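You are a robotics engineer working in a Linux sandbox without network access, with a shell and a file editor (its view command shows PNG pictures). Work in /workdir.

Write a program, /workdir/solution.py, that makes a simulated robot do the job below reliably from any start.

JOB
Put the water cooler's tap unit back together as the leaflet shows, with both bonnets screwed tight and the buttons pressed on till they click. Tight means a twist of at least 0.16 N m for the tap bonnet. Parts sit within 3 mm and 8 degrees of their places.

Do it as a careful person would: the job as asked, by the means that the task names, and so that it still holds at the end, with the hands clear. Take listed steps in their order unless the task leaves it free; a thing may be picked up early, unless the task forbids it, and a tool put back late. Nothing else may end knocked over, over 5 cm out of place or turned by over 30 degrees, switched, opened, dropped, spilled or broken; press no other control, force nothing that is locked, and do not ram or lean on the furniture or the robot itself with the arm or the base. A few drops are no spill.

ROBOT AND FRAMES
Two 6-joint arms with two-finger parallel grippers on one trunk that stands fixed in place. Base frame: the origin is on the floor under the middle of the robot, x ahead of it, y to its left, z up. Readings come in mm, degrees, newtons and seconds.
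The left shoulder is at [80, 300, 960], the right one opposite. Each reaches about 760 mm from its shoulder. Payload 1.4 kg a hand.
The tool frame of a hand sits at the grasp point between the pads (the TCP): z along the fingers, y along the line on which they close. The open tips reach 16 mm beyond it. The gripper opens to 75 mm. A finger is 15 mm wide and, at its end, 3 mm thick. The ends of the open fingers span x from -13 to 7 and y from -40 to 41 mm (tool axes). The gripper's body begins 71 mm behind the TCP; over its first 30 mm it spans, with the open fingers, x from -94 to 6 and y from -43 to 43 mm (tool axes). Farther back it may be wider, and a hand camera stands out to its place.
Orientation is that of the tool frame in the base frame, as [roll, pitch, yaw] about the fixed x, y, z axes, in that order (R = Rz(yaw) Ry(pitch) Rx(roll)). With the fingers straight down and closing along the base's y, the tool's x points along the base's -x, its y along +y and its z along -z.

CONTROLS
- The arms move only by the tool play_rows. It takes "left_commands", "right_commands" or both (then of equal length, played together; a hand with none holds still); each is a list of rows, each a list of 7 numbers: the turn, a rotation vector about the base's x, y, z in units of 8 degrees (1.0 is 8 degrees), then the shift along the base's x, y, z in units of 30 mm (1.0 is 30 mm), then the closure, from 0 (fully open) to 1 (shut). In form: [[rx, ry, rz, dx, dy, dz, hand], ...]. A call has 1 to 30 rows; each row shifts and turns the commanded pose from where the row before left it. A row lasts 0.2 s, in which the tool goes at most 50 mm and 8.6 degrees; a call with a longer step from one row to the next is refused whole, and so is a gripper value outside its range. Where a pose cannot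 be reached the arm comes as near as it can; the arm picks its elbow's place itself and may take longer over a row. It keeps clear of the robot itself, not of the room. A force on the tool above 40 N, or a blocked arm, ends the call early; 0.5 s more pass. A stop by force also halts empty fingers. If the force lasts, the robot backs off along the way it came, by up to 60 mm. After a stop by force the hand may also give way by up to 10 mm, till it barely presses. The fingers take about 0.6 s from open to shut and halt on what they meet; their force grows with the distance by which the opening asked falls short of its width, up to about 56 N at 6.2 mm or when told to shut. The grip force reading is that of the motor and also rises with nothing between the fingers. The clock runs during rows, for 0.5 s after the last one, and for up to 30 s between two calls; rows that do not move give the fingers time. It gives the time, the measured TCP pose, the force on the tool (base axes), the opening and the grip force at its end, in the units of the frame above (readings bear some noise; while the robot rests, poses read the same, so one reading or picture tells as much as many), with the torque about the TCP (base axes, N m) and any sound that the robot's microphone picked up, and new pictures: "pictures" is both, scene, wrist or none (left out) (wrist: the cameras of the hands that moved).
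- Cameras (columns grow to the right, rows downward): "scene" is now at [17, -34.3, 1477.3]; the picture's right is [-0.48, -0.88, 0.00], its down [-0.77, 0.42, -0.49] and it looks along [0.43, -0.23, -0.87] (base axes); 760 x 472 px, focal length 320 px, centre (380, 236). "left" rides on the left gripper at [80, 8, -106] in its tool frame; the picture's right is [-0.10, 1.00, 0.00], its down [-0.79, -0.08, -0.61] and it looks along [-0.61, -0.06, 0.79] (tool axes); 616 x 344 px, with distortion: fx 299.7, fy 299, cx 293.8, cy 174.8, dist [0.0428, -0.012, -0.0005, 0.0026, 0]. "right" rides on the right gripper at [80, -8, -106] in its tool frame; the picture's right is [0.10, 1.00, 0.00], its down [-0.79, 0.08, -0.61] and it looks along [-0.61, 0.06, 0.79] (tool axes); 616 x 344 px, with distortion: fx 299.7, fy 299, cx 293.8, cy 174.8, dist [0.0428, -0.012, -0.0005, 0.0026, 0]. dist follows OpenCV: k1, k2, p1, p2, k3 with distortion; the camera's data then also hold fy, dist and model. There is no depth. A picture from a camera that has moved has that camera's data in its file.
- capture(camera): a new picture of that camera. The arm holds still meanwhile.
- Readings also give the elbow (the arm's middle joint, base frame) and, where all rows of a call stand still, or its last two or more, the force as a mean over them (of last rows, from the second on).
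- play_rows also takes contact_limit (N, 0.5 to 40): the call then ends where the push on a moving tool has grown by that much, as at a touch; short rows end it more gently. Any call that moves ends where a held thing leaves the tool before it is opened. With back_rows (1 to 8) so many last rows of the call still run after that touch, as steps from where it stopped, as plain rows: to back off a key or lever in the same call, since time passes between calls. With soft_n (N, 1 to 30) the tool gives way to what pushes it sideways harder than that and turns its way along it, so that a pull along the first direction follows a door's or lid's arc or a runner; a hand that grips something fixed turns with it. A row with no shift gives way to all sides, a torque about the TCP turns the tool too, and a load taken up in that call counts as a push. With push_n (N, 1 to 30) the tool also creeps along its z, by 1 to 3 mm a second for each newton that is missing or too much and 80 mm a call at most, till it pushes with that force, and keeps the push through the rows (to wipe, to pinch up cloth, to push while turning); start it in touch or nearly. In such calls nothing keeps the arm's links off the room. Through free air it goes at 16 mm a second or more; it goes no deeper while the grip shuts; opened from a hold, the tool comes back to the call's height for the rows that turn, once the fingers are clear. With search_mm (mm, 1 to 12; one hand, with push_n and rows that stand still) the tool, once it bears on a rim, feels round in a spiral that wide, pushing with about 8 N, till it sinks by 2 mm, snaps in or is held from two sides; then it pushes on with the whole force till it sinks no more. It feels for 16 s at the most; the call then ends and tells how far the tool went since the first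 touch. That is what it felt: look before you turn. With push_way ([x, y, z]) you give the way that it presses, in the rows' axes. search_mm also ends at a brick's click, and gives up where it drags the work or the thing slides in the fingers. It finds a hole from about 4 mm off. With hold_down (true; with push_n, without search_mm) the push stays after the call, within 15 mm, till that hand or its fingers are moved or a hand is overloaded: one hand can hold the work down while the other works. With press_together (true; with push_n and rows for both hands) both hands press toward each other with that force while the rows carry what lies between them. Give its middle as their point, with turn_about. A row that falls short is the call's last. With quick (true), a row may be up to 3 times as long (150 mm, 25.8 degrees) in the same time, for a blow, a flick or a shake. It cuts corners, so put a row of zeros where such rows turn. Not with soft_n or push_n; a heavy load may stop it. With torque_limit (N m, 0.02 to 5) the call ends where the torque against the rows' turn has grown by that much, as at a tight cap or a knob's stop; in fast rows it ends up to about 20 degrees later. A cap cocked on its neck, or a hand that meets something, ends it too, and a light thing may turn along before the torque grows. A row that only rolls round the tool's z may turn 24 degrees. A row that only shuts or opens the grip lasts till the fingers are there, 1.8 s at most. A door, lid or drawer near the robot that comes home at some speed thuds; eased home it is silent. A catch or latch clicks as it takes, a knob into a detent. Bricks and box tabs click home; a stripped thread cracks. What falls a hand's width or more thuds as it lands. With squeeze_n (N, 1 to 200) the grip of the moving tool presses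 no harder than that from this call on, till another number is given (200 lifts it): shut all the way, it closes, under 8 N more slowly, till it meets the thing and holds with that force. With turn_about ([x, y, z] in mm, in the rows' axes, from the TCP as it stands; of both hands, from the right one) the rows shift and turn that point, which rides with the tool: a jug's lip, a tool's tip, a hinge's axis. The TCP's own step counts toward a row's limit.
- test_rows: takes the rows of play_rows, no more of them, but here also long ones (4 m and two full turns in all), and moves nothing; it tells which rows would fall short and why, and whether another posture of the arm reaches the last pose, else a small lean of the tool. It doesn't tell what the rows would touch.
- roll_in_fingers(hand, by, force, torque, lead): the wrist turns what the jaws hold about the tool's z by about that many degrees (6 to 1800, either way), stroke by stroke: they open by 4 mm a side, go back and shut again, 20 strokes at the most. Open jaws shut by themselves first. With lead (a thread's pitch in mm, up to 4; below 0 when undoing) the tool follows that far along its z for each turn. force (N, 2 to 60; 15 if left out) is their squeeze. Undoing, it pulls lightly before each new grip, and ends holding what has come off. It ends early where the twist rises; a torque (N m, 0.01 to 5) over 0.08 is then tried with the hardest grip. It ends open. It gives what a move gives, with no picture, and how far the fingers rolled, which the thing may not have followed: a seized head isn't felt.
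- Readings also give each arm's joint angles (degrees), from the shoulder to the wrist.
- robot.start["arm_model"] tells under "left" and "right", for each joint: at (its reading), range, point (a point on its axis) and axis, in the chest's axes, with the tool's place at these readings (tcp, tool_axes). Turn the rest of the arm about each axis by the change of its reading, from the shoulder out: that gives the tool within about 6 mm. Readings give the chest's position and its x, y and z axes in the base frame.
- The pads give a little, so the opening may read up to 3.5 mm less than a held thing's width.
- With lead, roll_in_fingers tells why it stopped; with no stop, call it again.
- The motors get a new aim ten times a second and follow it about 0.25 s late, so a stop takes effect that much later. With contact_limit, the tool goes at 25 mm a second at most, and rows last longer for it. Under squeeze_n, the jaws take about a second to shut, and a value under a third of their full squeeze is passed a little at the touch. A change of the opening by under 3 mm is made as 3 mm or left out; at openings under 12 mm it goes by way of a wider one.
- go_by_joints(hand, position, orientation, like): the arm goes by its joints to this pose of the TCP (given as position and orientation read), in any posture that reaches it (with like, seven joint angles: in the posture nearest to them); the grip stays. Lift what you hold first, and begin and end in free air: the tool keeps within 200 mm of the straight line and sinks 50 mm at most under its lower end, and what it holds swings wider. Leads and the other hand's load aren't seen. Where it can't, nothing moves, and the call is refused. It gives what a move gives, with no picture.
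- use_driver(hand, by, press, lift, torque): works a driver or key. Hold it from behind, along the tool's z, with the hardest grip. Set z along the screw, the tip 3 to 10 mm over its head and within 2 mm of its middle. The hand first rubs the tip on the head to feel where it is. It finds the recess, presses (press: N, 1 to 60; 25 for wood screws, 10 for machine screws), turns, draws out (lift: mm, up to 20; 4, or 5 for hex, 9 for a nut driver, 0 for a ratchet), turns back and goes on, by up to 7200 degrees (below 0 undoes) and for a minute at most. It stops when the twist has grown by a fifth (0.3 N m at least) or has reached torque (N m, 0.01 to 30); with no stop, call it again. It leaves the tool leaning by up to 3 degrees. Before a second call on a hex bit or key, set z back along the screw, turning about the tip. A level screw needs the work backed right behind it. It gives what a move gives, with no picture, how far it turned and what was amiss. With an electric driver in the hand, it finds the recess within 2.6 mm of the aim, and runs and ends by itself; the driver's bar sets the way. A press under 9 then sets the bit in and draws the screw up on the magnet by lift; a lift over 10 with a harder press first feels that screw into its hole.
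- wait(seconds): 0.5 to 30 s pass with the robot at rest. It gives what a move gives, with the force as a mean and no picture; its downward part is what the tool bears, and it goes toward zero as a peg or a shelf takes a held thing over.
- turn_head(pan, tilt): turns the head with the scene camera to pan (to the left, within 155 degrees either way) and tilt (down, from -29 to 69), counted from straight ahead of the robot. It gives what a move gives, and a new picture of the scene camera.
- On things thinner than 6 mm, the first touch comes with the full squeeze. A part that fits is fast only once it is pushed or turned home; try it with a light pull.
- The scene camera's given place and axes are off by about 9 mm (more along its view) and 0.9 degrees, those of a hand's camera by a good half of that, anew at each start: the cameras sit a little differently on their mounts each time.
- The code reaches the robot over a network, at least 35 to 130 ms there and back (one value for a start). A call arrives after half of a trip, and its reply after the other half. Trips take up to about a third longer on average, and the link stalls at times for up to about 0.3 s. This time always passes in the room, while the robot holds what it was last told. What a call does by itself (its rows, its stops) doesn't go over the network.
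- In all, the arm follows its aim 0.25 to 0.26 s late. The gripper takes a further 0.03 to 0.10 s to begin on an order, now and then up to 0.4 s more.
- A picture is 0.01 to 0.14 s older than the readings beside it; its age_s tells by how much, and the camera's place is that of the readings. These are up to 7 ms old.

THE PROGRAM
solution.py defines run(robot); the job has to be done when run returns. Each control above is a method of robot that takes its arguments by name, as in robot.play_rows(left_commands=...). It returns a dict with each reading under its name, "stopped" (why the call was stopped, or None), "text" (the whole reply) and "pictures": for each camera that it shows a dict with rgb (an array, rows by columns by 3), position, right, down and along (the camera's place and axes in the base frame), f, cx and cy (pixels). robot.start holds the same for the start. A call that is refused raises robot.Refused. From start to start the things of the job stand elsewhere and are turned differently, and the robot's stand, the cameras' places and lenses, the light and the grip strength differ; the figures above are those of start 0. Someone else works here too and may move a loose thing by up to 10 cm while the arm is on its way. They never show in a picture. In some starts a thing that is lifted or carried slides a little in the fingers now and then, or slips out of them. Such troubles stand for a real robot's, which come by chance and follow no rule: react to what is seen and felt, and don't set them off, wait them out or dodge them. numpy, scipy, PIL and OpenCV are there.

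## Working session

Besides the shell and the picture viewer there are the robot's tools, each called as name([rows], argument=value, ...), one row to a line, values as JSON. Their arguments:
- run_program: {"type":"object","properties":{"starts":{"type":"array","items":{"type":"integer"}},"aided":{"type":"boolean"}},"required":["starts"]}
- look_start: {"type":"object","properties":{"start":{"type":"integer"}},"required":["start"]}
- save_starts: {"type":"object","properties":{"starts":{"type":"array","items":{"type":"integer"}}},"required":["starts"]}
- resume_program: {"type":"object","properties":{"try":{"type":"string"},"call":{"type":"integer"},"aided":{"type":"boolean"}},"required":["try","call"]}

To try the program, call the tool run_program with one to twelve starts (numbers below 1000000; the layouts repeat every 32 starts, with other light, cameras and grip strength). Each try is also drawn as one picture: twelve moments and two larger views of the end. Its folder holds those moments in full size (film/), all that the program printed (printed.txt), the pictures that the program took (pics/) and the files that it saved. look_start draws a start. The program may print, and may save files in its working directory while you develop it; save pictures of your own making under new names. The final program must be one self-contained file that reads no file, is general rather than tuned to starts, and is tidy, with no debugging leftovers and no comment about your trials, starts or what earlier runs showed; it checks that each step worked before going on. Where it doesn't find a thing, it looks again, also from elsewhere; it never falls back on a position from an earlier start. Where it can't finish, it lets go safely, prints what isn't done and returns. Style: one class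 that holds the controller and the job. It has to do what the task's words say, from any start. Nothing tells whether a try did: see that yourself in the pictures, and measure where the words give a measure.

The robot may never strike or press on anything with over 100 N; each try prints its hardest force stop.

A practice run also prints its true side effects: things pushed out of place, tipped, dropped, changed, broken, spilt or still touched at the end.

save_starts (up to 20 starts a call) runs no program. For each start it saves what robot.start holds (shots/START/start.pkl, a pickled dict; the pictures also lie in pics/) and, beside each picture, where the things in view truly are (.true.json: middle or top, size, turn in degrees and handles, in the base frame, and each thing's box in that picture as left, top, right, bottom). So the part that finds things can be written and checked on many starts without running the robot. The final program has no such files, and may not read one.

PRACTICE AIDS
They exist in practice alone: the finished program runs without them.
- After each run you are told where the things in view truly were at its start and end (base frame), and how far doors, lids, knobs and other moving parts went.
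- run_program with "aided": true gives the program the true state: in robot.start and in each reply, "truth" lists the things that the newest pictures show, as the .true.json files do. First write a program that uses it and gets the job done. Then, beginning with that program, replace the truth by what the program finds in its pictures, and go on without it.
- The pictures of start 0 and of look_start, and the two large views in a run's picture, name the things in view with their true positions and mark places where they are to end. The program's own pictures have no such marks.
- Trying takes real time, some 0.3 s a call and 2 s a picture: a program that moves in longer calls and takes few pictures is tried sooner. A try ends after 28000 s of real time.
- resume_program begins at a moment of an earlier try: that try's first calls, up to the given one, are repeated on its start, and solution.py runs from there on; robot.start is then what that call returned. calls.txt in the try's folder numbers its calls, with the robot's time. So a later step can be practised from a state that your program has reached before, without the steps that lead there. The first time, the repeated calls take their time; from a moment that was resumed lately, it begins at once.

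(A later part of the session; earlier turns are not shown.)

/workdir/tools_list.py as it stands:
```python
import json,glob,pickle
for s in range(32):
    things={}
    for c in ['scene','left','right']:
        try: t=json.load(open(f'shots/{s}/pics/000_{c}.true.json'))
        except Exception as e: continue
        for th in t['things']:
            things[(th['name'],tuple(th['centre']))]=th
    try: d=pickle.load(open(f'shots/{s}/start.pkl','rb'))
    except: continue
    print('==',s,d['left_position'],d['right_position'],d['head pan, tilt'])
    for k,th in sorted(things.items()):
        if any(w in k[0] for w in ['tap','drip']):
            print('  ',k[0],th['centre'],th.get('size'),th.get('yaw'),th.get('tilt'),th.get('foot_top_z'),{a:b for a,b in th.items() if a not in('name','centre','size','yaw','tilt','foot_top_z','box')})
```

```bash
cd /workdir && python3 tools_list.py > all_starts.txt; grep -E "==|cooler|leaflet|grille" all_starts.txt | cut -c1-110; python3 -c "
from PIL import Image
for k in range(2):
    W=Image.new('RGB',(760*3,472*3))
    for i in range(9):
        W.paste(Image.open(f'shots/{i+9*k}/pics/000_scene.png'),(760*(i%3),472*(i//3)))
    W.save(f'/tmp/m{k}.png')
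"
```

```text
== 0 [306.1, 301.4, 1025.5] [220.5, -499.2, 1025.6] [-28.6, 60.9]
   drip grille [435.0, -225.0, 755.0] [170.0, 58.0, 9.0] -90.0 0 [750.0, 759.0] {}
== 1 [306.9, 247.4, 1025.8] [265.0, -69.2, 1024.3] [2.9, 58.0]
   cooler tap unit [510.0, 80.0, 829.0] [200.0, 130.0, 178.0] -90.0 0 [740.0, 918.0] {}
   drip grille [335.0, -25.0, 755.0] [170.0, 58.0, 9.0] -90.0 0 [750.0, 759.0] {}
   tap unit leaflet [694.0, 80.0, 973.0] [420.0, 193.0, 265.0] -90.0 0 [840.0, 1105.0] {}
== 2 [270.6, 450.4, 1023.6] [254.5, -474.1, 1024.7] [-13.9, 51.5]
   drip grille [434.0, -125.0, 755.0] [170.0, 58.0, 9.0] -86.0 0 [750.0, 759.0] {}
== 3 [251.3, 472.0, 1022.1] [271.7, -450.5, 1023.3] [1.1, 55.7]
   drip grille [435.0, -125.0, 755.0] [170.0, 58.0, 9.0] -90.0 0 [750.0, 759.0] {}
== 4 [258.5, 464.3, 1023.5] [265.1, -458.3, 1024.4] [-16.6, 59.0]
   drip grille [435.0, -125.0, 755.0] [170.0, 58.0, 9.0] -90.0 0 [750.0, 759.0] {}
== 5 [302.2, 145.1, 1026.4] [257.8, -464.6, 1022.7] [-3.2, 63.8]
   cooler tap unit [410.0, -20.0, 829.0] [200.0, 130.0, 178.0] -90.0 0 [740.0, 918.0] {}
   drip grille [235.0, -125.0, 755.0] [170.0, 58.0, 9.0] -90.0 0 [750.0, 759.0] {}
== 6 [274.5, 282.0, 1024.5] [397.2, -298.8, 884.6] [10.3, 58.9]
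   cooler tap unit [510.0, 80.0, 829.0] [200.0, 130.0, 178.0] -90.0 0 [740.0, 918.0] {}
   drip grille [335.0, -25.0, 755.0] [170.0, 58.0, 9.0] -90.0 0 [750.0, 759.0] {}
== 7 [260.8, 77.0, 1026.4] [299.3, -155.2, 1028.7] [-9.1, 65.3]
   cooler tap unit [410.0, -20.0, 829.0] [200.0, 130.0, 178.0] -90.0 0 [740.0, 918.0] {}
   drip grille [236.0, -125.0, 755.0] [170.0, 58.0, 9.0] -87.0 0 [750.0, 759.0] {}
   tap unit leaflet [594.0, -20.0, 973.0] [420.0, 193.0, 265.0] -90.0 0 [840.0, 1105.0] {}
== 8 [283.5, 174.2, 1025.9] [259.1, -87.4, 1025.8] [4.4, 60.1]
   cooler tap unit [510.0, -20.0, 829.0] [200.0, 130.0, 178.0] -90.0 0 [740.0, 918.0] {}
   drip grille [335.0, -125.0, 755.0] [170.0, 58.0, 9.0] -90.0 0 [750.0, 759.0] {}
   tap unit leaflet [690.0, -16.0, 973.0] [420.0, 193.0, 265.0] -90.0 0 [840.0, 1105.0] {}
== 9 [306.6, 298.5, 1024.9] [277.1, -183.6, 1025.1] [-12.0, 60.1]
   cooler tap unit [510.0, -70.0, 829.0] [200.0, 130.0, 178.0] -90.0 0 [740.0, 918.0] {}
   drip grille [335.0, -174.0, 755.0] [170.0, 58.0, 9.0] -90.0 0 [750.0, 759.0] {}
== 10 [299.4, 151.2, 1025.8] [262.1, -77.4, 1025.7] [-15.5, 67.6]
   cooler tap unit [410.0, -20.0, 829.0] [200.0, 130.0, 178.0] -90.0 0 [740.0, 918.0] {}
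   drip grille [229.0, -125.0, 755.0] [170.0, 58.0, 9.0] -90.0 0 [750.0, 759.0] {}
   tap unit leaflet [594.0, -20.0, 973.0] [420.0, 193.0, 265.0] -90.0 0 [840.0, 1105.0] {}
== 11 [305.7, 299.1, 1022.5] [243.4, -492.6, 1022.6] [-8.9, 63.6]
   drip grille [335.0, -175.0, 755.0] [170.0, 58.0, 9.0] -90.0 0 [750.0, 759.0] {}
== 12 [279.0, 181.8, 1025.7] [259.3, -81.6, 1026.0] [-3.4, 62.9]
   cooler tap unit [460.0, -20.0, 829.0] [200.0, 130.0, 178.0] -90.0 0 [740.0, 918.0] {}
   drip grille [282.0, -123.0, 755.0] [170.0, 58.0, 9.0] -89.0 0 [750.0, 759.0] {}
   tap unit leaflet [644.0, -20.0, 973.0] [420.0, 193.0, 265.0] -90.0 0 [840.0, 1105.0] {}
== 13 [287.6, 171.1, 1025.5] [263.3, -66.6, 1024.7] [6.4, 64.4]
   cooler tap unit [410.0, 30.0, 829.0] [200.0, 130.0, 178.0] -90.0 0 [740.0, 918.0] {}
   drip grille [235.0, -75.0, 755.0] [170.0, 58.0, 9.0] -90.0 0 [750.0, 759.0] {}
   tap unit leaflet [594.0, 30.0, 973.0] [420.0, 193.0, 265.0] -90.0 0 [840.0, 1105.0] {}
== 14 [258.3, 84.9, 1026.5] [259.1, -468.9, 1024.3] [-1.3, 49.4]
   cooler tap unit [560.0, -20.0, 829.0] [200.0, 130.0, 178.0] -90.0 0 [740.0, 918.0] {}
   drip grille [385.0, -125.0, 755.0] [170.0, 58.0, 9.0] -90.0 0 [750.0, 759.0] {}
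== 15 [298.2, 254.6, 1024.9] [398.0, -299.8, 884.3] [5.0, 57.6]
   cooler tap unit [560.0, 30.0, 829.0] [200.0, 130.0, 178.0] -90.0 0 [740.0, 918.0] {}
   drip grille [385.0, -75.0, 755.0] [170.0, 58.0, 9.0] -90.0 0 [750.0, 759.0] {}
== 16 [271.1, 449.8, 1021.7] [251.2, -471.9, 1023.1] [-0.6, 52.8]
   drip grille [385.0, -125.0, 755.0] [170.0, 58.0, 9.0] -90.0 0 [750.0, 759.0] {}
== 17 [287.3, 168.9, 1025.5] [399.0, -299.7, 884.3] [-1.0, 65.1]
   cooler tap unit [410.0, -20.0, 829.0] [200.0, 130.0, 178.0] -90.0 0 [740.0, 918.0] {}
   drip grille [235.0, -125.0, 755.0] [170.0, 58.0, 9.0] -90.0 0 [750.0, 759.0] {}
== 18 [304.8, 298.0, 1025.9] [316.6, -297.4, 1025.8] [-12.1, 55.7]
   drip grille [385.0, -225.0, 755.0] [170.0, 58.0, 9.0] -90.0 0 [750.0, 759.0] {}
== 19 [293.8, 162.1, 1026.2] [265.3, -68.2, 1025.5] [-6.0, 66.7]
   cooler tap unit [410.0, -20.0, 829.0] [200.0, 130.0, 178.0] -90.0 0 [740.0, 918.0] {}
   drip grille [235.0, -125.0, 755.0] [170.0, 58.0, 9.0] -90.0 0 [750.0, 759.0] {}
   tap unit leaflet [594.0, -20.0, 973.0] [420.0, 193.0, 265.0] -90.0 0 [840.0, 1105.0] {}
== 20 [282.3, 275.7, 1025.1] [400.1, -299.8, 884.9] [2.0, 62.6]
   cooler tap unit [460.0, 80.0, 829.0] [200.0, 130.0, 178.0] -90.0 0 [740.0, 918.0] {}
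   drip grille [285.0, -25.0, 755.0] [170.0, 58.0, 9.0] -90.0 0 [750.0, 759.0] {}
== 21 [305.8, 298.6, 1025.4] [212.1, -513.5, 1024.9] [-27.8, 63.8]
   drip grille [385.0, -225.0, 755.0] [170.0, 58.0, 9.0] -90.0 0 [750.0, 759.0] {}
== 22 [248.6, 109.7, 1026.1] [247.8, -113.8, 1025.9] [-9.8, 65.6]
   cooler tap unit [410.0, -20.0, 829.0] [200.0, 130.0, 178.0] -90.0 0 [740.0, 918.0] {}
   drip grille [235.0, -125.0, 755.0] [170.0, 58.0, 9.0] -90.0 0 [750.0, 759.0] {}
   tap unit leaflet [594.0, -20.0, 973.0] [420.0, 193.0, 265.0] -90.0 0 [840.0, 1105.0] {}
== 23 [268.8, 454.7, 1022.4] [287.9, -166.3, 1025.9] [0.8, 58.8]
   drip grille [335.0, -125.0, 755.0] [170.0, 58.0, 9.0] -90.0 0 [750.0, 759.0] {}
== 24 [277.5, 185.2, 1025.6] [399.0, -298.3, 884.9] [1.2, 61.2]
   cooler tap unit [510.0, 30.0, 829.0] [200.0, 130.0, 178.0] -90.0 0 [740.0, 918.0] {}
   drip grille [335.0, -75.0, 755.0] [170.0, 58.0, 9.0] -90.0 0 [750.0, 759.0] {}
== 25 [280.8, 182.5, 1025.4] [275.5, -443.6, 1023.6] [-1.4, 57.7]
   cooler tap unit [560.0, 30.0, 829.0] [200.0, 130.0, 178.0] -90.0 0 [740.0, 918.0] {}
   drip grille [385.0, -75.0, 755.0] [170.0, 58.0, 9.0] -90.0 0 [750.0, 759.0] {}
== 26 [261.8, 79.5, 1026.0] [314.8, -237.7, 1025.9] [-10.8, 66.3]
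   cooler tap unit [410.0, -20.0, 829.0] [200.0, 130.0, 178.0] -90.0 0 [740.0, 918.0] {}
   drip grille [235.0, -125.0, 755.0] [170.0, 58.0, 9.0] -90.0 0 [750.0, 759.0] {}
   tap unit leaflet [594.0, -20.0, 973.0] [420.0, 193.0, 265.0] -90.0 0 [840.0, 1105.0] {}
== 27 [301.2, 251.7, 1026.1] [398.1, -297.4, 884.7] [6.2, 60.6]
   cooler tap unit [460.0, 30.0, 829.0] [200.0, 130.0, 178.0] -90.0 0 [740.0, 918.0] {}
   drip grille [283.0, -75.0, 755.0] [170.0, 58.0, 9.0] -93.0 0 [750.0, 759.0] {}
== 28 [287.6, 168.6, 1025.1] [268.8, -454.0, 1022.4] [12.3, 65.5]
   cooler tap unit [410.0, 30.0, 829.0] [200.0, 130.0, 178.0] -90.0 0 [740.0, 918.0] {}
   drip grille [235.0, -75.0, 755.0] [170.0, 58.0, 9.0] -90.0 0 [750.0, 759.0] {}
== 29 [277.6, 183.4, 1025.9] [259.2, -87.4, 1025.8] [3.7, 59.5]
   cooler tap unit [510.0, 80.0, 829.0] [200.0, 130.0, 178.0] -90.0 0 [740.0, 918.0] {}
   drip grille [339.0, -24.0, 755.0] [170.0, 58.0, 9.0] -88.0 0 [750.0, 759.0] {}
   tap unit leaflet [694.0, 80.0, 973.0] [420.0, 193.0, 265.0] -90.0 0 [840.0, 1105.0] {}
== 30 [303.3, 251.5, 1025.7] [262.0, -70.9, 1024.1] [6.5, 57.5]
   cooler tap unit [560.0, 30.0, 829.0] [200.0, 130.0, 178.0] -90.0 0 [740.0, 918.0] {}
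   drip grille [385.0, -75.0, 755.0] [170.0, 58.0, 9.0] -90.0 0 [750.0, 759.0] {}
== 31 [305.9, 300.0, 1025.1] [282.2, -276.0, 1024.6] [-10.2, 57.0]
   drip grille [385.0, -225.0, 755.0] [170.0, 58.0, 9.0] -90.0 0 [750.0, 759.0] {}
```

View /tmp/m0.png

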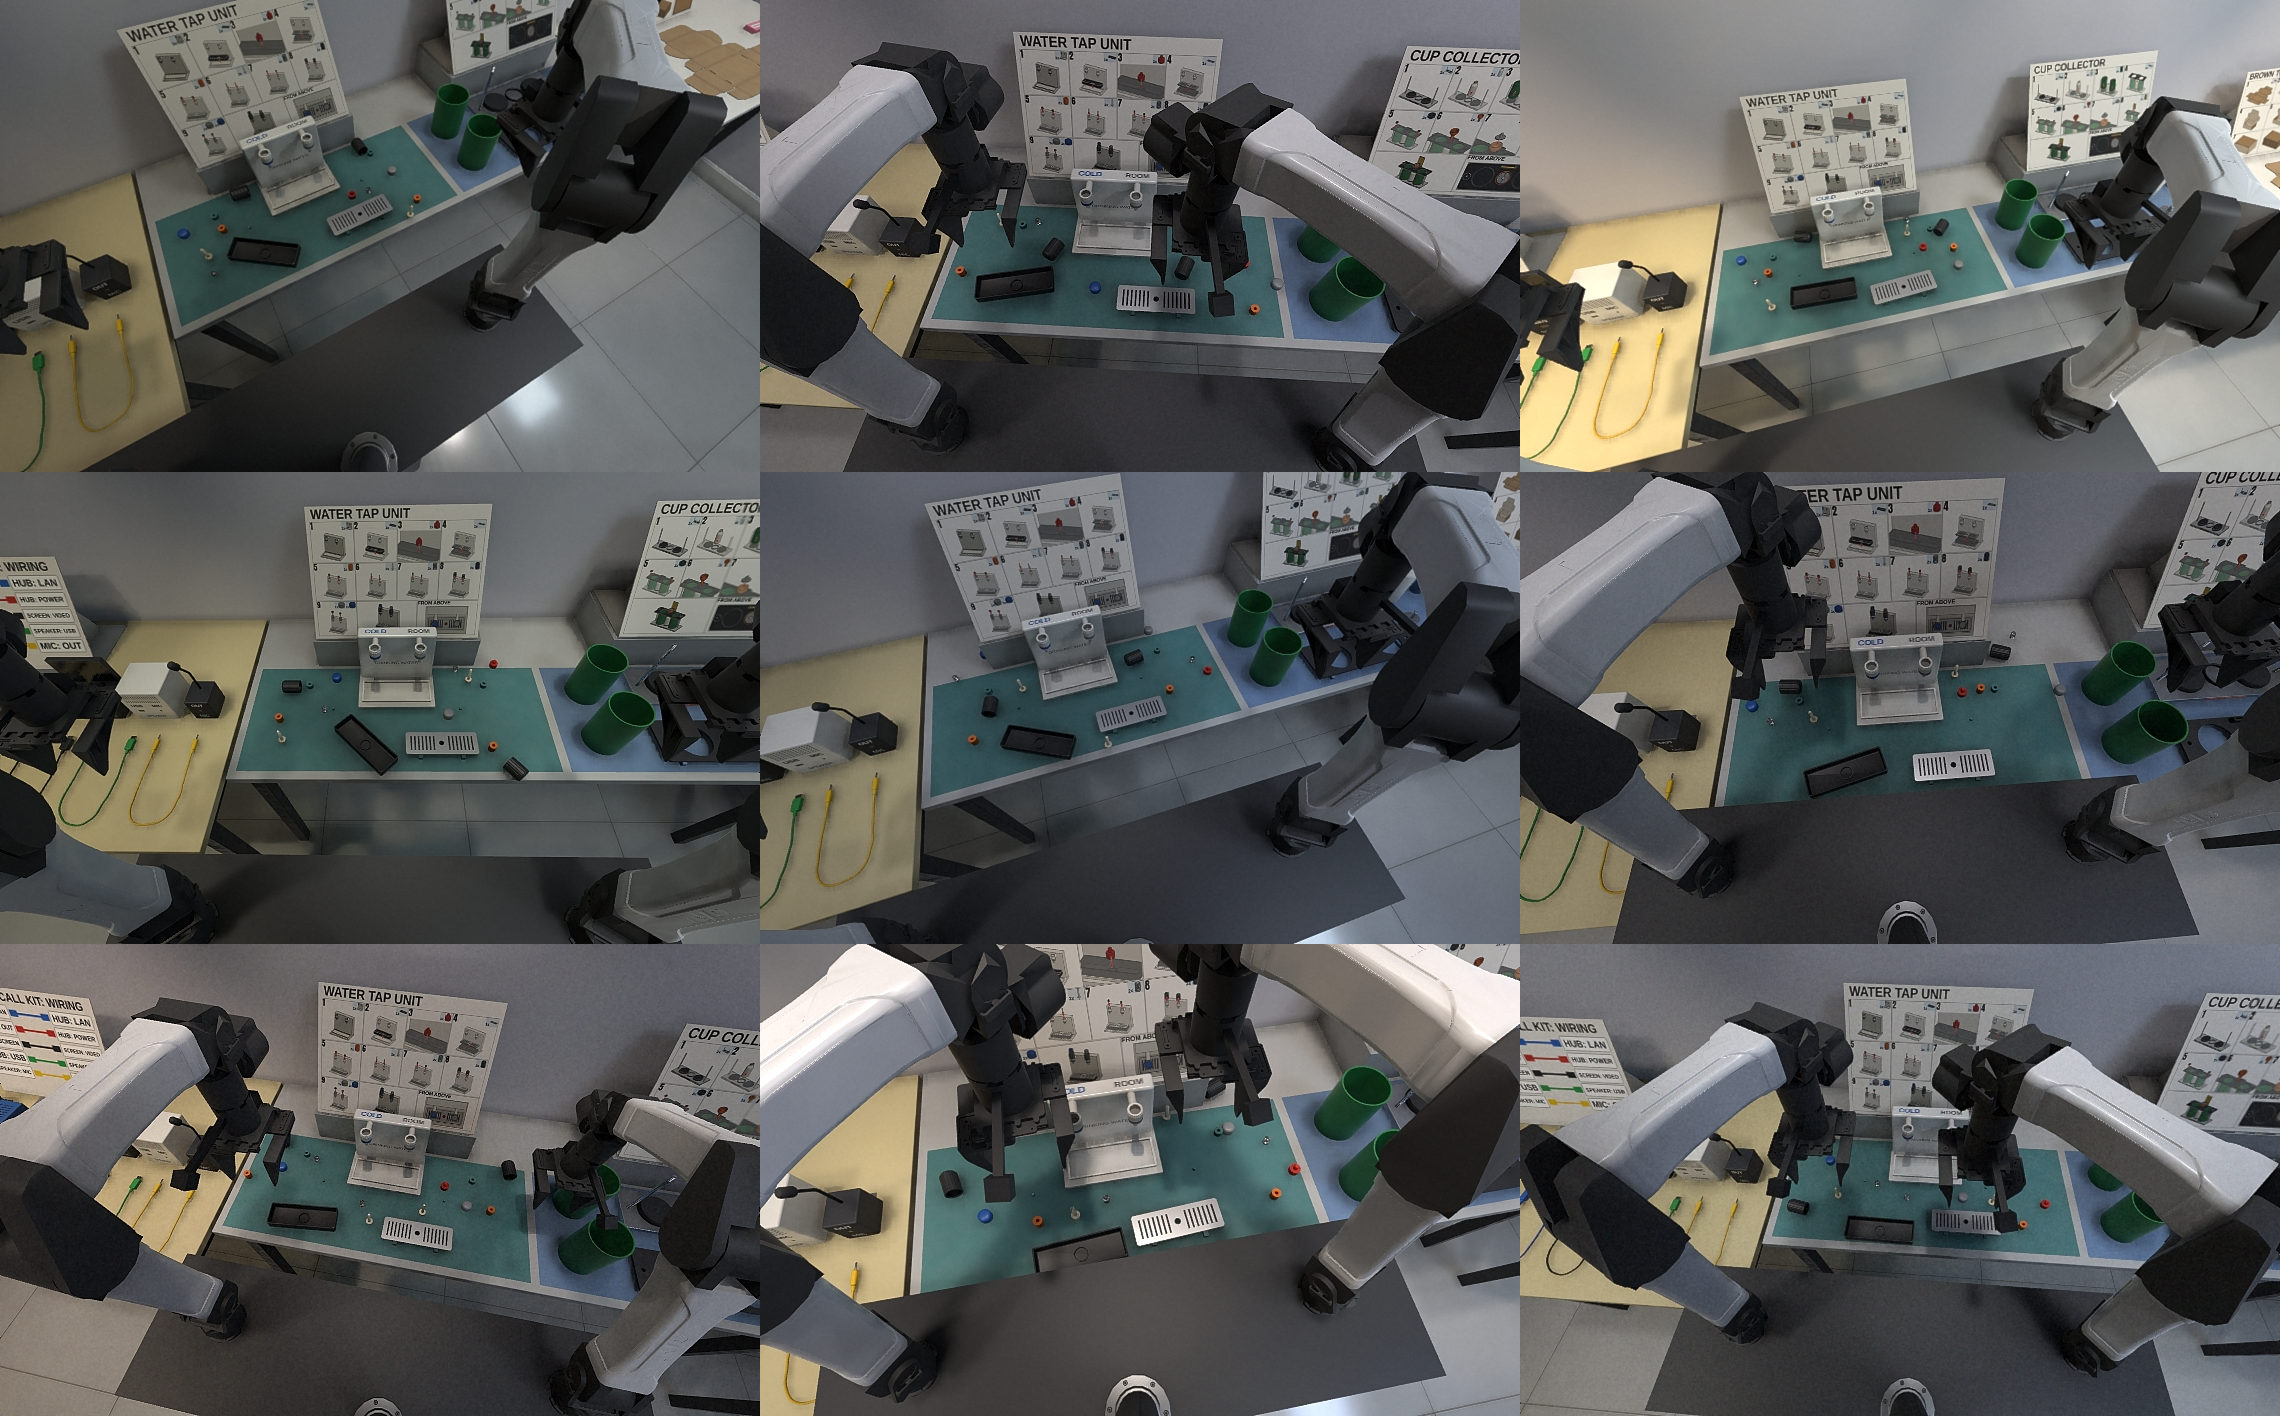

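```bash
mkdir -p /workdir/dev && cd /workdir && cat > dev/base0.py <<'E'
import numpy as np, pickle
from scipy.spatial.transform import Rotation as Rot
np.set_printoptions(precision=2,suppress=True,linewidth=200)
DOWN=np.array([[-1.,0,0],[0,1,0],[0,0,-1]])
def rot(ax,deg): return Rot.from_euler(ax,deg,degrees=True).as_matrix()
class B:
    def __init__(s,robot):
        s.r=robot; s.last=robot.start; s.grip={'left':0.,'right':0.}; s.log=[]
    def pose(s,h):
        return np.array(s.last[h+'_position'],float), Rot.from_euler('xyz',s.last[h+'_orientation'],degrees=True).as_matrix()
    def keep(s,res,tag=''):
        s.last={**s.last,**res}; s.log.append((tag,res)); return res
    def rows(s,h,rows,**k):
        res=s.keep(s.r.play_rows(**{h+'_commands':[[float(v) for v in r] for r in rows]},**k))
        return res
    def rel(s,h,d,rv=(0,0,0),step=40,n=None,**k):
        d=np.array(d,float); rv=np.array(rv,float)
        n=n or int(max(1,np.ceil(np.linalg.norm(d)/step),np.ceil(np.linalg.norm(rv)/7.5)))
        return s.rows(h,[list(rv/8/n)+list(d/30/n)+[s.grip[h]]]*n,**k)
    def go(s,h,p,R,**k):
        p0,R0=s.pose(h)
        res=s.rel(h,np.array(p)-p0,Rot.from_matrix(R@R0.T).as_rotvec(degrees=True),**k)
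        p1,R1=s.pose(h)
        print('go',h,np.array(p),'err',p1-p,Rot.from_matrix(R1@R.T).as_rotvec(degrees=True),res['stopped'],res[h+'_force'],res['time_s'])
        return res
    def save(s,name='log.pkl'): pickle.dump(s.log,open(name,'wb'))
E
cat dev/base0.py > solution.py; cat >> solution.py <<'E'
def run(robot):
    b=B(robot)
    print(robot.start.get('truth'))
    print([a for a in dir(robot) if not a.startswith('_')])
    b.go('right',[250,-450,1050],DOWN)
    R=rot('y',-30)@DOWN
    camoff=np.array([80,8,-106.])
    al=R@np.array([-.61,-.06,.79])
    def look(pt,d):
        c=np.array(pt)-al*d
        r=b.go('left',c-R@camoff,R,pictures='wrist')
        return r
    r=look([660,80,973],330); print(r['text']); print(r.keys())
    b.keep(robot.capture(camera='scene'))
    for z,x in ((1040,700),(960,660),(900,630)):
        for y in (200,120,40,-40):
            look([x,y,z],215 if z>900 else 260)
    b.save()
E
```

```text
(no output)
```

run_program(starts=[1], aided=true)

```text
start 1: the program ran to its end; ended at 16 s after 15 calls; force stops 0; side effects: none; picture: runs/004_start1/film.png
truly, at the start (base frame, mm): tap seal middle [380.0, 424.0, 751.0], turned 175.0 degrees; tap plunger middle [518.0, 363.0, 766.0], turned 170.0 degrees; tap spring middle [532.0, 279.0, 748.0], turned 2.0 degrees; tap seal middle [324.0, -239.0, 751.0], turned -135.0 degrees; tap plunger middle [671.0, -160.0, 766.0], turned 167.0 degrees; tap spring middle [535.0, -182.0, 748.0], turned -5.0 degrees; drip pan middle [356.0, 292.0, 752.0], turned -78.0 degrees; drip float middle [441.0, -231.0, 752.0], turned 90.0 degrees; drip grille middle [335.0, -25.0, 755.0], turned -90.0 degrees; tap bonnet middle [447.0, 223.0, 757.0], turned -24.0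 degrees; blue tap button middle [360.0, 113.0, 748.0], turned 7.0 degrees; tap bonnet middle [415.0, -88.0, 757.0], turned -22.0 degrees; grey tap button middle [392.0, -300.0, 748.0], turned -173.0 degrees; cooler tap unit middle [510.0, 80.0, 829.0], turned -90.0 degrees; cup tube middle [358.0, -415.0, 805.0], turned -90.0 degrees; tap unit leaflet middle [694.0, 80.0, 973.0], turned -90.0 degrees
truly, at the end (base frame, mm): tap seal middle [380.0, 424.0, 751.0], turned 175.0 degrees; tap plunger middle [518.0, 363.0, 766.0], turned 170.0 degrees; tap spring middle [532.0, 279.0, 748.0], turned 2.0 degrees; tap seal middle [324.0, -239.0, 751.0], turned -135.0 degrees; tap plunger middle [671.0, -160.0, 766.0], turned 167.0 degrees; tap spring middle [535.0, -182.0, 748.0], turned -5.0 degrees; drip pan middle [356.0, 292.0, 752.0], turned -78.0 degrees; drip float middle [441.0, -231.0, 752.0], turned 90.0 degrees; drip grille middle [335.0, -25.0, 755.0], turned -90.0 degrees; tap bonnet middle [447.0, 223.0, 757.0], turned -24.0 degrees; blue tap button middle [360.0, 113.0, 748.0], turned 7.0 degrees; tap bonnet middle [415.0, -88.0, 757.0], turned -22.0 degrees; grey tap button middle [392.0, -300.0, 748.0], turned -173.0 degrees; cooler tap unit middle [510.0, 80.0, 829.0], turned -90.0 degrees; tap unit leaflet middle [694.0, 80.0, 973.0], turned -90.0 degrees; cup tube middle [358.0, -415.0, 805.0], turned -90.0 degrees
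09 -0.2  -0.35] None [-1.9, 0.4, -1.5] 3.4
time_s: 3.4
left_position: [477.4, 92.3, 1048.5]
left_orientation: [-179.9, 30.2, 179.7]
left_force: [-1.9, 0.4, -1.5]
left_torque: [0.0, 0.0, 0.02]
left_opening: 74.9
left_finger_force: 0.1
left_joint angles: [29.1, 31.6, 0.0, 50.0, 71.4, 103.9, 25.4]
left_elbow: [197.9, 223.0, 1184.8]
right_position: [260.2, -250.6, 1034.4]
right_orientation: [-179.4, 0.9, 179.9]
right_force: [0.7, 0.0, 0.0]
right_torque: [0.03, 0.0, 0.04]
right_opening: 74.9
right_finger_force: 0.0
right_joint angles: [11.9, -4.6, 0.0, 96.4, 87.4, 90.8, 12.0]
right_elbow: [58.8, -299.9, 1223.0]
left joints allow a turn about the tool's z of: [150.0, -90.0]
chest position: [-0.0, -0.0, 960.1]
chest axes: [[1.0, 0.0, 0.0], [0.0, 1.0, 0.0], [0.0, 0.0, 1.0]]
head pan, tilt: [2.9, 58.0]
dict_keys(['stopped', 'text', 'time_s', 'left_position', 'left_orientation', 'left_force', 'left_torque', 'left_opening', 'left_finger_force', 'left_joint angles', 'left_elbow', 'right_position', 'right_orientation', 'right_force', 'right_torque', 'right_opening', 'right_finger_force', 'right_joint angles', 'right_elbow', "left joints allow a turn about the tool's z of", 'chest position', 'chest axes', 'head pan, tilt', 'truth', 'pictures'])
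go left [ 623.78  204.9  1069.72] err [-81.68 -81.9   -4.62] [-1.47 -4.62  0.34] None [-0.1, -0.5, -0.7] 4.8
go left [ 623.78  124.9  1069.72] err [-77.38  -2.9   -4.12] [-1.86 -5.63  0.35] None [-1.0, 0.1, -1.0] 5.5
go left [ 623.78   44.9  1069.72] err [-75.58  76.4   -6.72] [-1.86 -5.53  0.35] None [-0.6, 0.6, -0.9] 6.5
go left [ 623.78  -35.1  1069.72] err [-75.68 154.4  -11.12] [-1.64 -4.92  0.13] None [-3.0, 0.7, -1.7] 7.3
go left [583.78 204.9  989.72] err [-21.18   6.   -19.02] [2.38 6.58 0.17] None [3.0, -1.3, 1.6] 8.5
go left [583.78 124.9  989.72] err [-2.68 19.4  20.98] [-0.94 -2.4  -0.47] None [-1.3, 0.8, -0.2] 9.7
go left [583.78  44.9  989.72] err [-7.48 99.5   0.98] [ 0.18  0.8  -0.3 ] None [-2.0, 0.6, -1.3] 10.5
go left [583.78 -35.1  989.72] err [ -9.38 175.5   -1.72] [ 0.35  1.3  -0.3 ] None [-0.6, 0.2, -0.5] 11.3
go left [512.23 207.6  946.78] err [ 2.47 -1.1   1.12] [0.17 0.   0.3 ] None [2.5, -1.1, 1.4] 12.5
go left [512.23 127.6  946.78] err [ 4.87 -1.6  16.02] [-1.69 -3.11 -0.55] None [-0.2, 1.1, 0.1] 13.5
go left [512.23  47.6  946.78] err [-3.13  1.8  -5.28] [0.44 1.1  0.15] None [-2.7, 1.0, -1.1] 14.7
go left [512.23 -32.4  946.78] err [ 3.87 10.8   8.72] [-1.11 -1.5  -0.16] None [-0.1, -0.2, 0.0] 15.9
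```

```bash
cd /workdir/runs/004_start1 && ls . pics film; head -c 5000 printed.txt | tail -c 1500; cat calls.txt; python3 -c "
import pickle
for t,r in pickle.load(open('log.pkl','rb')):
    print([l for l in r['text'].split('\n') if not any(l.startswith(x) for x in ('chest','head','right_o','left_o','left_f','right_f','left_t','right_t','left_e','right_e'))])
"
```

```text
.:
calls.txt
film
film.png
log.pkl
pics
printed.txt
solution.py

film:
00_0s.png
01_0s.png
02_3s.png
03_3s.png
04_3s.png
05_8s.png
06_8s.png
07_14s.png
08_14s.png
09_14s.png
10_16s.png
11_16s.png

pics:
000_left.json
000_left.png
000_right.json
000_right.png
000_scene.json
000_scene.png
002_left.json
002_left.png
003_scene.json
003_scene.png
004_left.json
004_left.png
005_left.json
005_left.png
006_left.json
006_left.png
007_left.json
007_left.png
008_left.json
008_left.png
010_left.json
010_left.png
011_left.json
011_left.png
012_left.json
012_left.png
013_left.json
013_left.png
014_left.json
014_left.png
016_left.json
016_left.png
017_left.json
017_left.png
 'right_orientation', 'right_force', 'right_torque', 'right_opening', 'right_finger_force', 'right_joint angles', 'right_elbow', "left joints allow a turn about the tool's z of", 'chest position', 'chest axes', 'head pan, tilt', 'truth', 'pictures'])
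go left [ 623.78  204.9  1069.72] err [-81.68 -81.9   -4.62] [-1.47 -4.62  0.34] None [-0.1, -0.5, -0.7] 4.8
go left [ 623.78  124.9  1069.72] err [-77.38  -2.9   -4.12] [-1.86 -5.63  0.35] None [-1.0, 0.1, -1.0] 5.5
go left [ 623.78   44.9  1069.72] err [-75.58  76.4   -6.72] [-1.86 -5.53  0.35] None [-0.6, 0.6, -0.9] 6.5
go left [ 623.78  -35.1  1069.72] err [-75.68 154.4  -11.12] [-1.64 -4.92  0.13] None [-3.0, 0.7, -1.7] 7.3
go left [583.78 204.9  989.72] err [-21.18   6.   -19.02] [2.38 6.58 0.17] None [3.0, -1.3, 1.6] 8.5
go left [583.78 124.9  989.72] err [-2.68 19.4  20.98] [-0.94 -2.4  -0.47] None [-1.3, 0.8, -0.2] 9.7
go left [583.78  44.9  989.72] err [-7.48 99.5   0.98] [ 0.18  0.8  -0.3 ] None [-2.0, 0.6, -1.3] 10.5
go left [583.78 -35.1  989.72] err [ -9.38 175.5   -1.72] [ 0.35  1.3  -0.3 ] None [-0.6, 0.2, -0.5] 11.3
go left [512.23 207.6  946.78] err [ 2.47 -1.1   1.12] [0.17 0.   0.3 ] None [2.5, -1.1, 1.4] 12.5
go left [512.23 127.6  946.78] err [ 4.87 -1.6  16.02] [-1.69 -3.11 -0.55] None [-0.2, 1.1, 0.1] 13.5
go left [512.23  47.6  946.78] err [-3.13  1.8  -5.28] [0.44 1.1  0.15] None [-2.7, 1.0, -1.1] 14.7
go left [512.23 -32.4  946.78] err [ 3.87 10.8   8.72] [-1.11 -1.5  -0.16] None [-0.1, -0.2, 0.0] 15.9
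1 1.6 s play_rows
2 3.4 s play_rows
3 3.5 s capture
4 4.8 s play_rows
5 5.5 s play_rows
6 6.5 s play_rows
7 7.3 s play_rows
8 8.5 s play_rows
9 9.7 s play_rows
10 10.5 s play_rows
11 11.3 s play_rows
12 12.5 s play_rows
13 13.5 s play_rows
14 14.7 s play_rows
15 15.9 s play_rows
['time_s: 1.6', 'left_position: [306.9, 247.6, 1025.8]', 'left_joint angles: [10.0, 5.7, 0.0, 88.1, 85.9, 89.6, 10.0]', 'right_position: [260.3, -250.6, 1034.4]', 'right_joint angles: [11.9, -4.6, 0.0, 96.3, 87.4, 90.8, 12.0]', 'right hand out of reach, approached as far as the arm can: row 5 (row 5: joint 4 at its end (1 is at the shoulder); short by 10.0 mm and 0.0 degrees)', "right joints allow a turn about the tool's z of: [40.0, -70.0]"]
['time_s: 3.4', 'left_position: [477.4, 92.3, 1048.5]', 'left_joint angles: [29.1, 31.6, 0.0, 50.0, 71.4, 103.9, 25.4]', 'right_position: [260.2, -250.6, 1034.4]', 'right_joint angles: [11.9, -4.6, 0.0, 96.4, 87.4, 90.8, 12.0]', "left joints allow a turn about the tool's z of: [150.0, -90.0]"]
['taken']
['time_s: 4.8', 'left_position: [542.1, 123.0, 1065.1]', 'left_joint angles: [22.2, 48.2, 0.0, 18.2, 80.6, 101.3, 19.5]', 'left hand out of reach, approached as far as the arm can: row 2 (row 2: joint 4 at its end (1 is at the shoulder); short by 13.0 mm and 0.0 degrees)', 'right_position: [260.1, -250.6, 1034.4]', 'right_joint angles: [11.9, -4.6, 0.0, 96.4, 87.4, 90.8, 12.0]', "left joints allow a turn about the tool's z of: [0.0, -100.0]"]
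['time_s: 5.5', 'left_position: [546.4, 122.0, 1065.6]', 'left_joint angles: [22.1, 47.5, 0.0, 19.9, 78.6, 101.3, 19.5]', "left hand out of reach, approached as far as the arm can: row 1 (row 1: the arm can't take that pose from this posture; short by 26.0 mm and 2.0 degrees)", 'right_position: [260.1, -250.6, 1034.3]', 'right_joint angles: [11.9, -4.6, 0.0, 96.4, 87.4, 90.8, 12.0]', "left joints allow a turn about the tool's z of: [0.0, -100.0]"]
['time_s: 6.5', 'left_position: [548.2, 121.3, 1063.0]', 'left_joint angles: [22.1, 47.8, 0.0, 20.0, 78.2, 101.3, 19.5]', "left hand out of reach, approached as far as the arm can: row 1 (row 1: the arm can't take that pose from this posture; short by 35.0 mm and 2.0 degrees)", 'right_position: [260.1, -250.6, 1034.3]', 'right_joint angles: [11.9, -4.6, 0.0, 96.4, 87.4, 90.8, 12.0]', "left joints allow a turn about the tool's z of: [0.0, -100.0]"]
['time_s: 7.3', 'left_position: [548.1, 119.3, 1058.6]', 'left_joint angles: [22.3, 48.8, 0.0, 19.1, 78.8, 101.3, 19.5]', 'left hand out of reach, approached as far as the arm can: row 1 (row 1: joint 4 at its end (1 is at the shoulder); short by 33.0 mm and 1.0 degrees)', 'right_position: [260.0, -250.6, 1034.3]', 'right_joint angles: [11.9, -4.6, 0.0, 96.4, 87.4, 90.8, 12.0]', "left joints allow a turn about the tool's z of: [0.0, 0.0]"]
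['time_s: 8.5', 'left_position: [562.6, 210.9, 970.7]', 'left_joint angles: [11.4, 48.2, 0.0, 38.8, 70.4, 96.6, 9.6]', 'right_position: [259.9, -250.6, 1034.3]', 'right_joint angles: [11.9, -4.6, 0.0, 96.4, 87.5, 90.8, 12.0]', "left joints allow a turn about the tool's z of: [130.0, -110.0]"]
['time_s: 9.7', 'left_position: [581.1, 144.3, 1010.7]', 'left_joint angles: [18.0, 55.4, 0.0, 18.0, 75.2, 98.6, 15.4]', "left hand out of reach, approached as far as the arm can: row 3 (row 3: the arm can't take that pose from this posture; short by 21.0 mm and 2.0 degrees)", 'right_position: [259.8, -250.7, 1034.3]', 'right_joint angles: [11.9, -4.6, 0.0, 96.4, 87.5, 90.8, 12.0]', "left joints allow a turn about the tool's z of: [0.0, -100.0]"]
['time_s: 10.5', 'left_position: [576.3, 144.4, 990.7]', 'left_joint angles: [18.2, 56.4, 0.0, 19.7, 75.9, 98.7, 15.6]', "left hand out of reach, approached as far as the arm can: row 1 (row 1: the arm can't take that pose from this posture; short by 31.0 mm and 1.0 degrees)", 'right_position: [259.8, -250.6, 1034.3]', 'right_joint angles: [11.9, -4.6, 0.0, 96.4, 87.5, 90.8, 12.0]', "left joints allow a turn about the tool's z of: [0.0, -100.0]"]
['time_s: 11.3', 'left_position: [574.4, 140.4, 988.0]', 'left_joint angles: [18.7, 57.9, 0.0, 17.4, 77.3, 99.0, 16.1]', "left hand out of reach, approached as far as the arm can: row 1 (row 1: the arm can't take that pose from this posture; short by 32.0 mm and 0.0 degrees)", 'right_position: [259.8, -250.6, 1034.3]', 'right_joint angles: [11.9, -4.6, 0.0, 96.4, 87.5, 90.8, 12.0]', "left joints allow a turn about the tool's z of: [0.0, -100.0]"]
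['time_s: 12.5', 'left_position: [514.7, 206.5, 947.9]', 'left_joint angles: [13.0, 25.2, 0.0, 83.2, 42.3, 96.8, 11.5]', 'right_position: [259.5, -250.8, 1034.4]', 'right_joint angles: [11.9, -4.6, 0.0, 96.4, 87.5, 90.8, 12.0]', "left joints allow a turn about the tool's z of: [130.0, -110.0]"]
['time_s: 13.5', 'left_position: [517.1, 126.0, 962.8]', 'left_joint angles: [22.7, 28.5, 0.0, 75.9, 44.0, 100.5, 19.6]', 'right_position: [259.5, -251.0, 1034.4]', 'right_joint angles: [11.9, -4.6, 0.0, 96.4, 87.5, 90.8, 12.0]', "left joints allow a turn about the tool's z of: [140.0, -100.0]"]
['time_s: 14.7', 'left_position: [509.1, 49.4, 941.5]', 'left_joint angles: [31.7, 42.0, 0.0, 57.5, 55.6, 105.1, 28.4]', 'right_position: [259.4, -250.8, 1034.4]', 'right_joint angles: [11.9, -4.6, 0.0, 96.4, 87.5, 90.8, 12.0]', "left joints allow a turn about the tool's z of: [150.0, -90.0]"]
['time_s: 15.9', 'left_position: [516.1, -21.6, 955.5]', 'left_joint angles: [38.0, 61.9, 0.0, 17.9, 73.8, 107.9, 33.9]', "left hand out of reach, approached as far as the arm can: row 3 (row 3: the arm can't take that pose from this posture; short by 16.0 mm and 0.0 degrees)", 'right_position: [259.4, -250.9, 1034.4]', 'right_joint angles: [11.9, -4.6, 0.0, 96.5, 87.5, 90.8, 12.0]', "left joints allow a turn about the tool's z of: [0.0, -80.0]"]
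```

View /workdir/runs/004_start1/film.png

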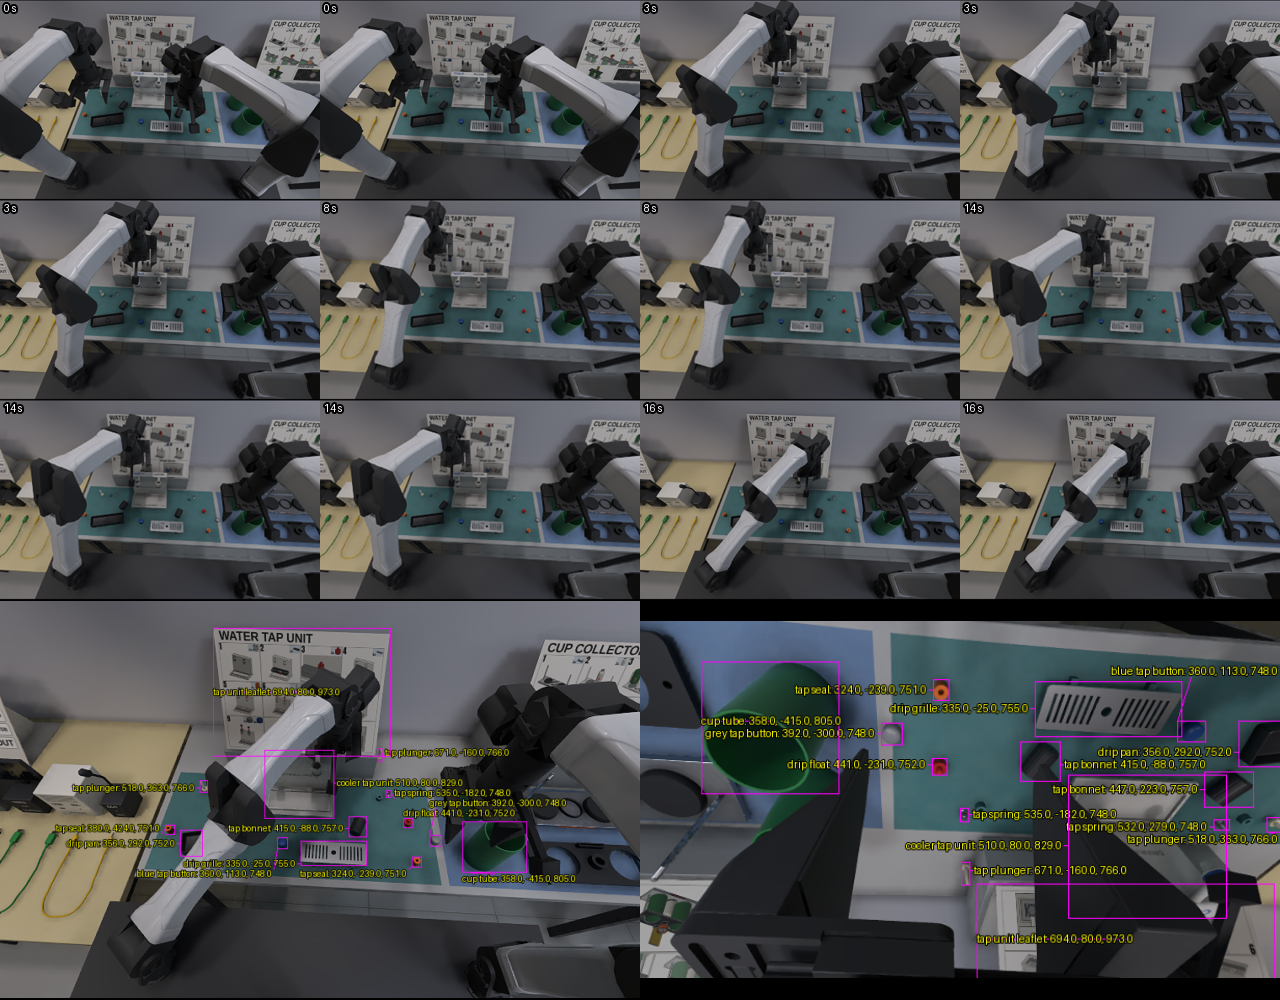

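```bash
cd /workdir/runs/004_start1 && python3 -c "
from PIL import Image
n=['002','004','005','010','011','012','013','014','016','017']
W=Image.new('RGB',(616*2*2,344*2*2))
for i,k in enumerate(['002','005','010','012']):
    W.paste(Image.open(f'pics/{k}_left.png').rotate(180).resize((1232,688),Image.BICUBIC),(1232*(i%2),688*(i//2)))
W.save('/tmp/a.png')
W=Image.new('RGB',(616*2*2,344*2*2))
for i,k in enumerate(['013','014','016','017']):
    W.paste(Image.open(f'pics/{k}_left.png').rotate(180).resize((1232,688),Image.BICUBIC),(1232*(i%2),688*(i//2)))
W.save('/tmp/b.png')
"
```

```text
(no output)
```

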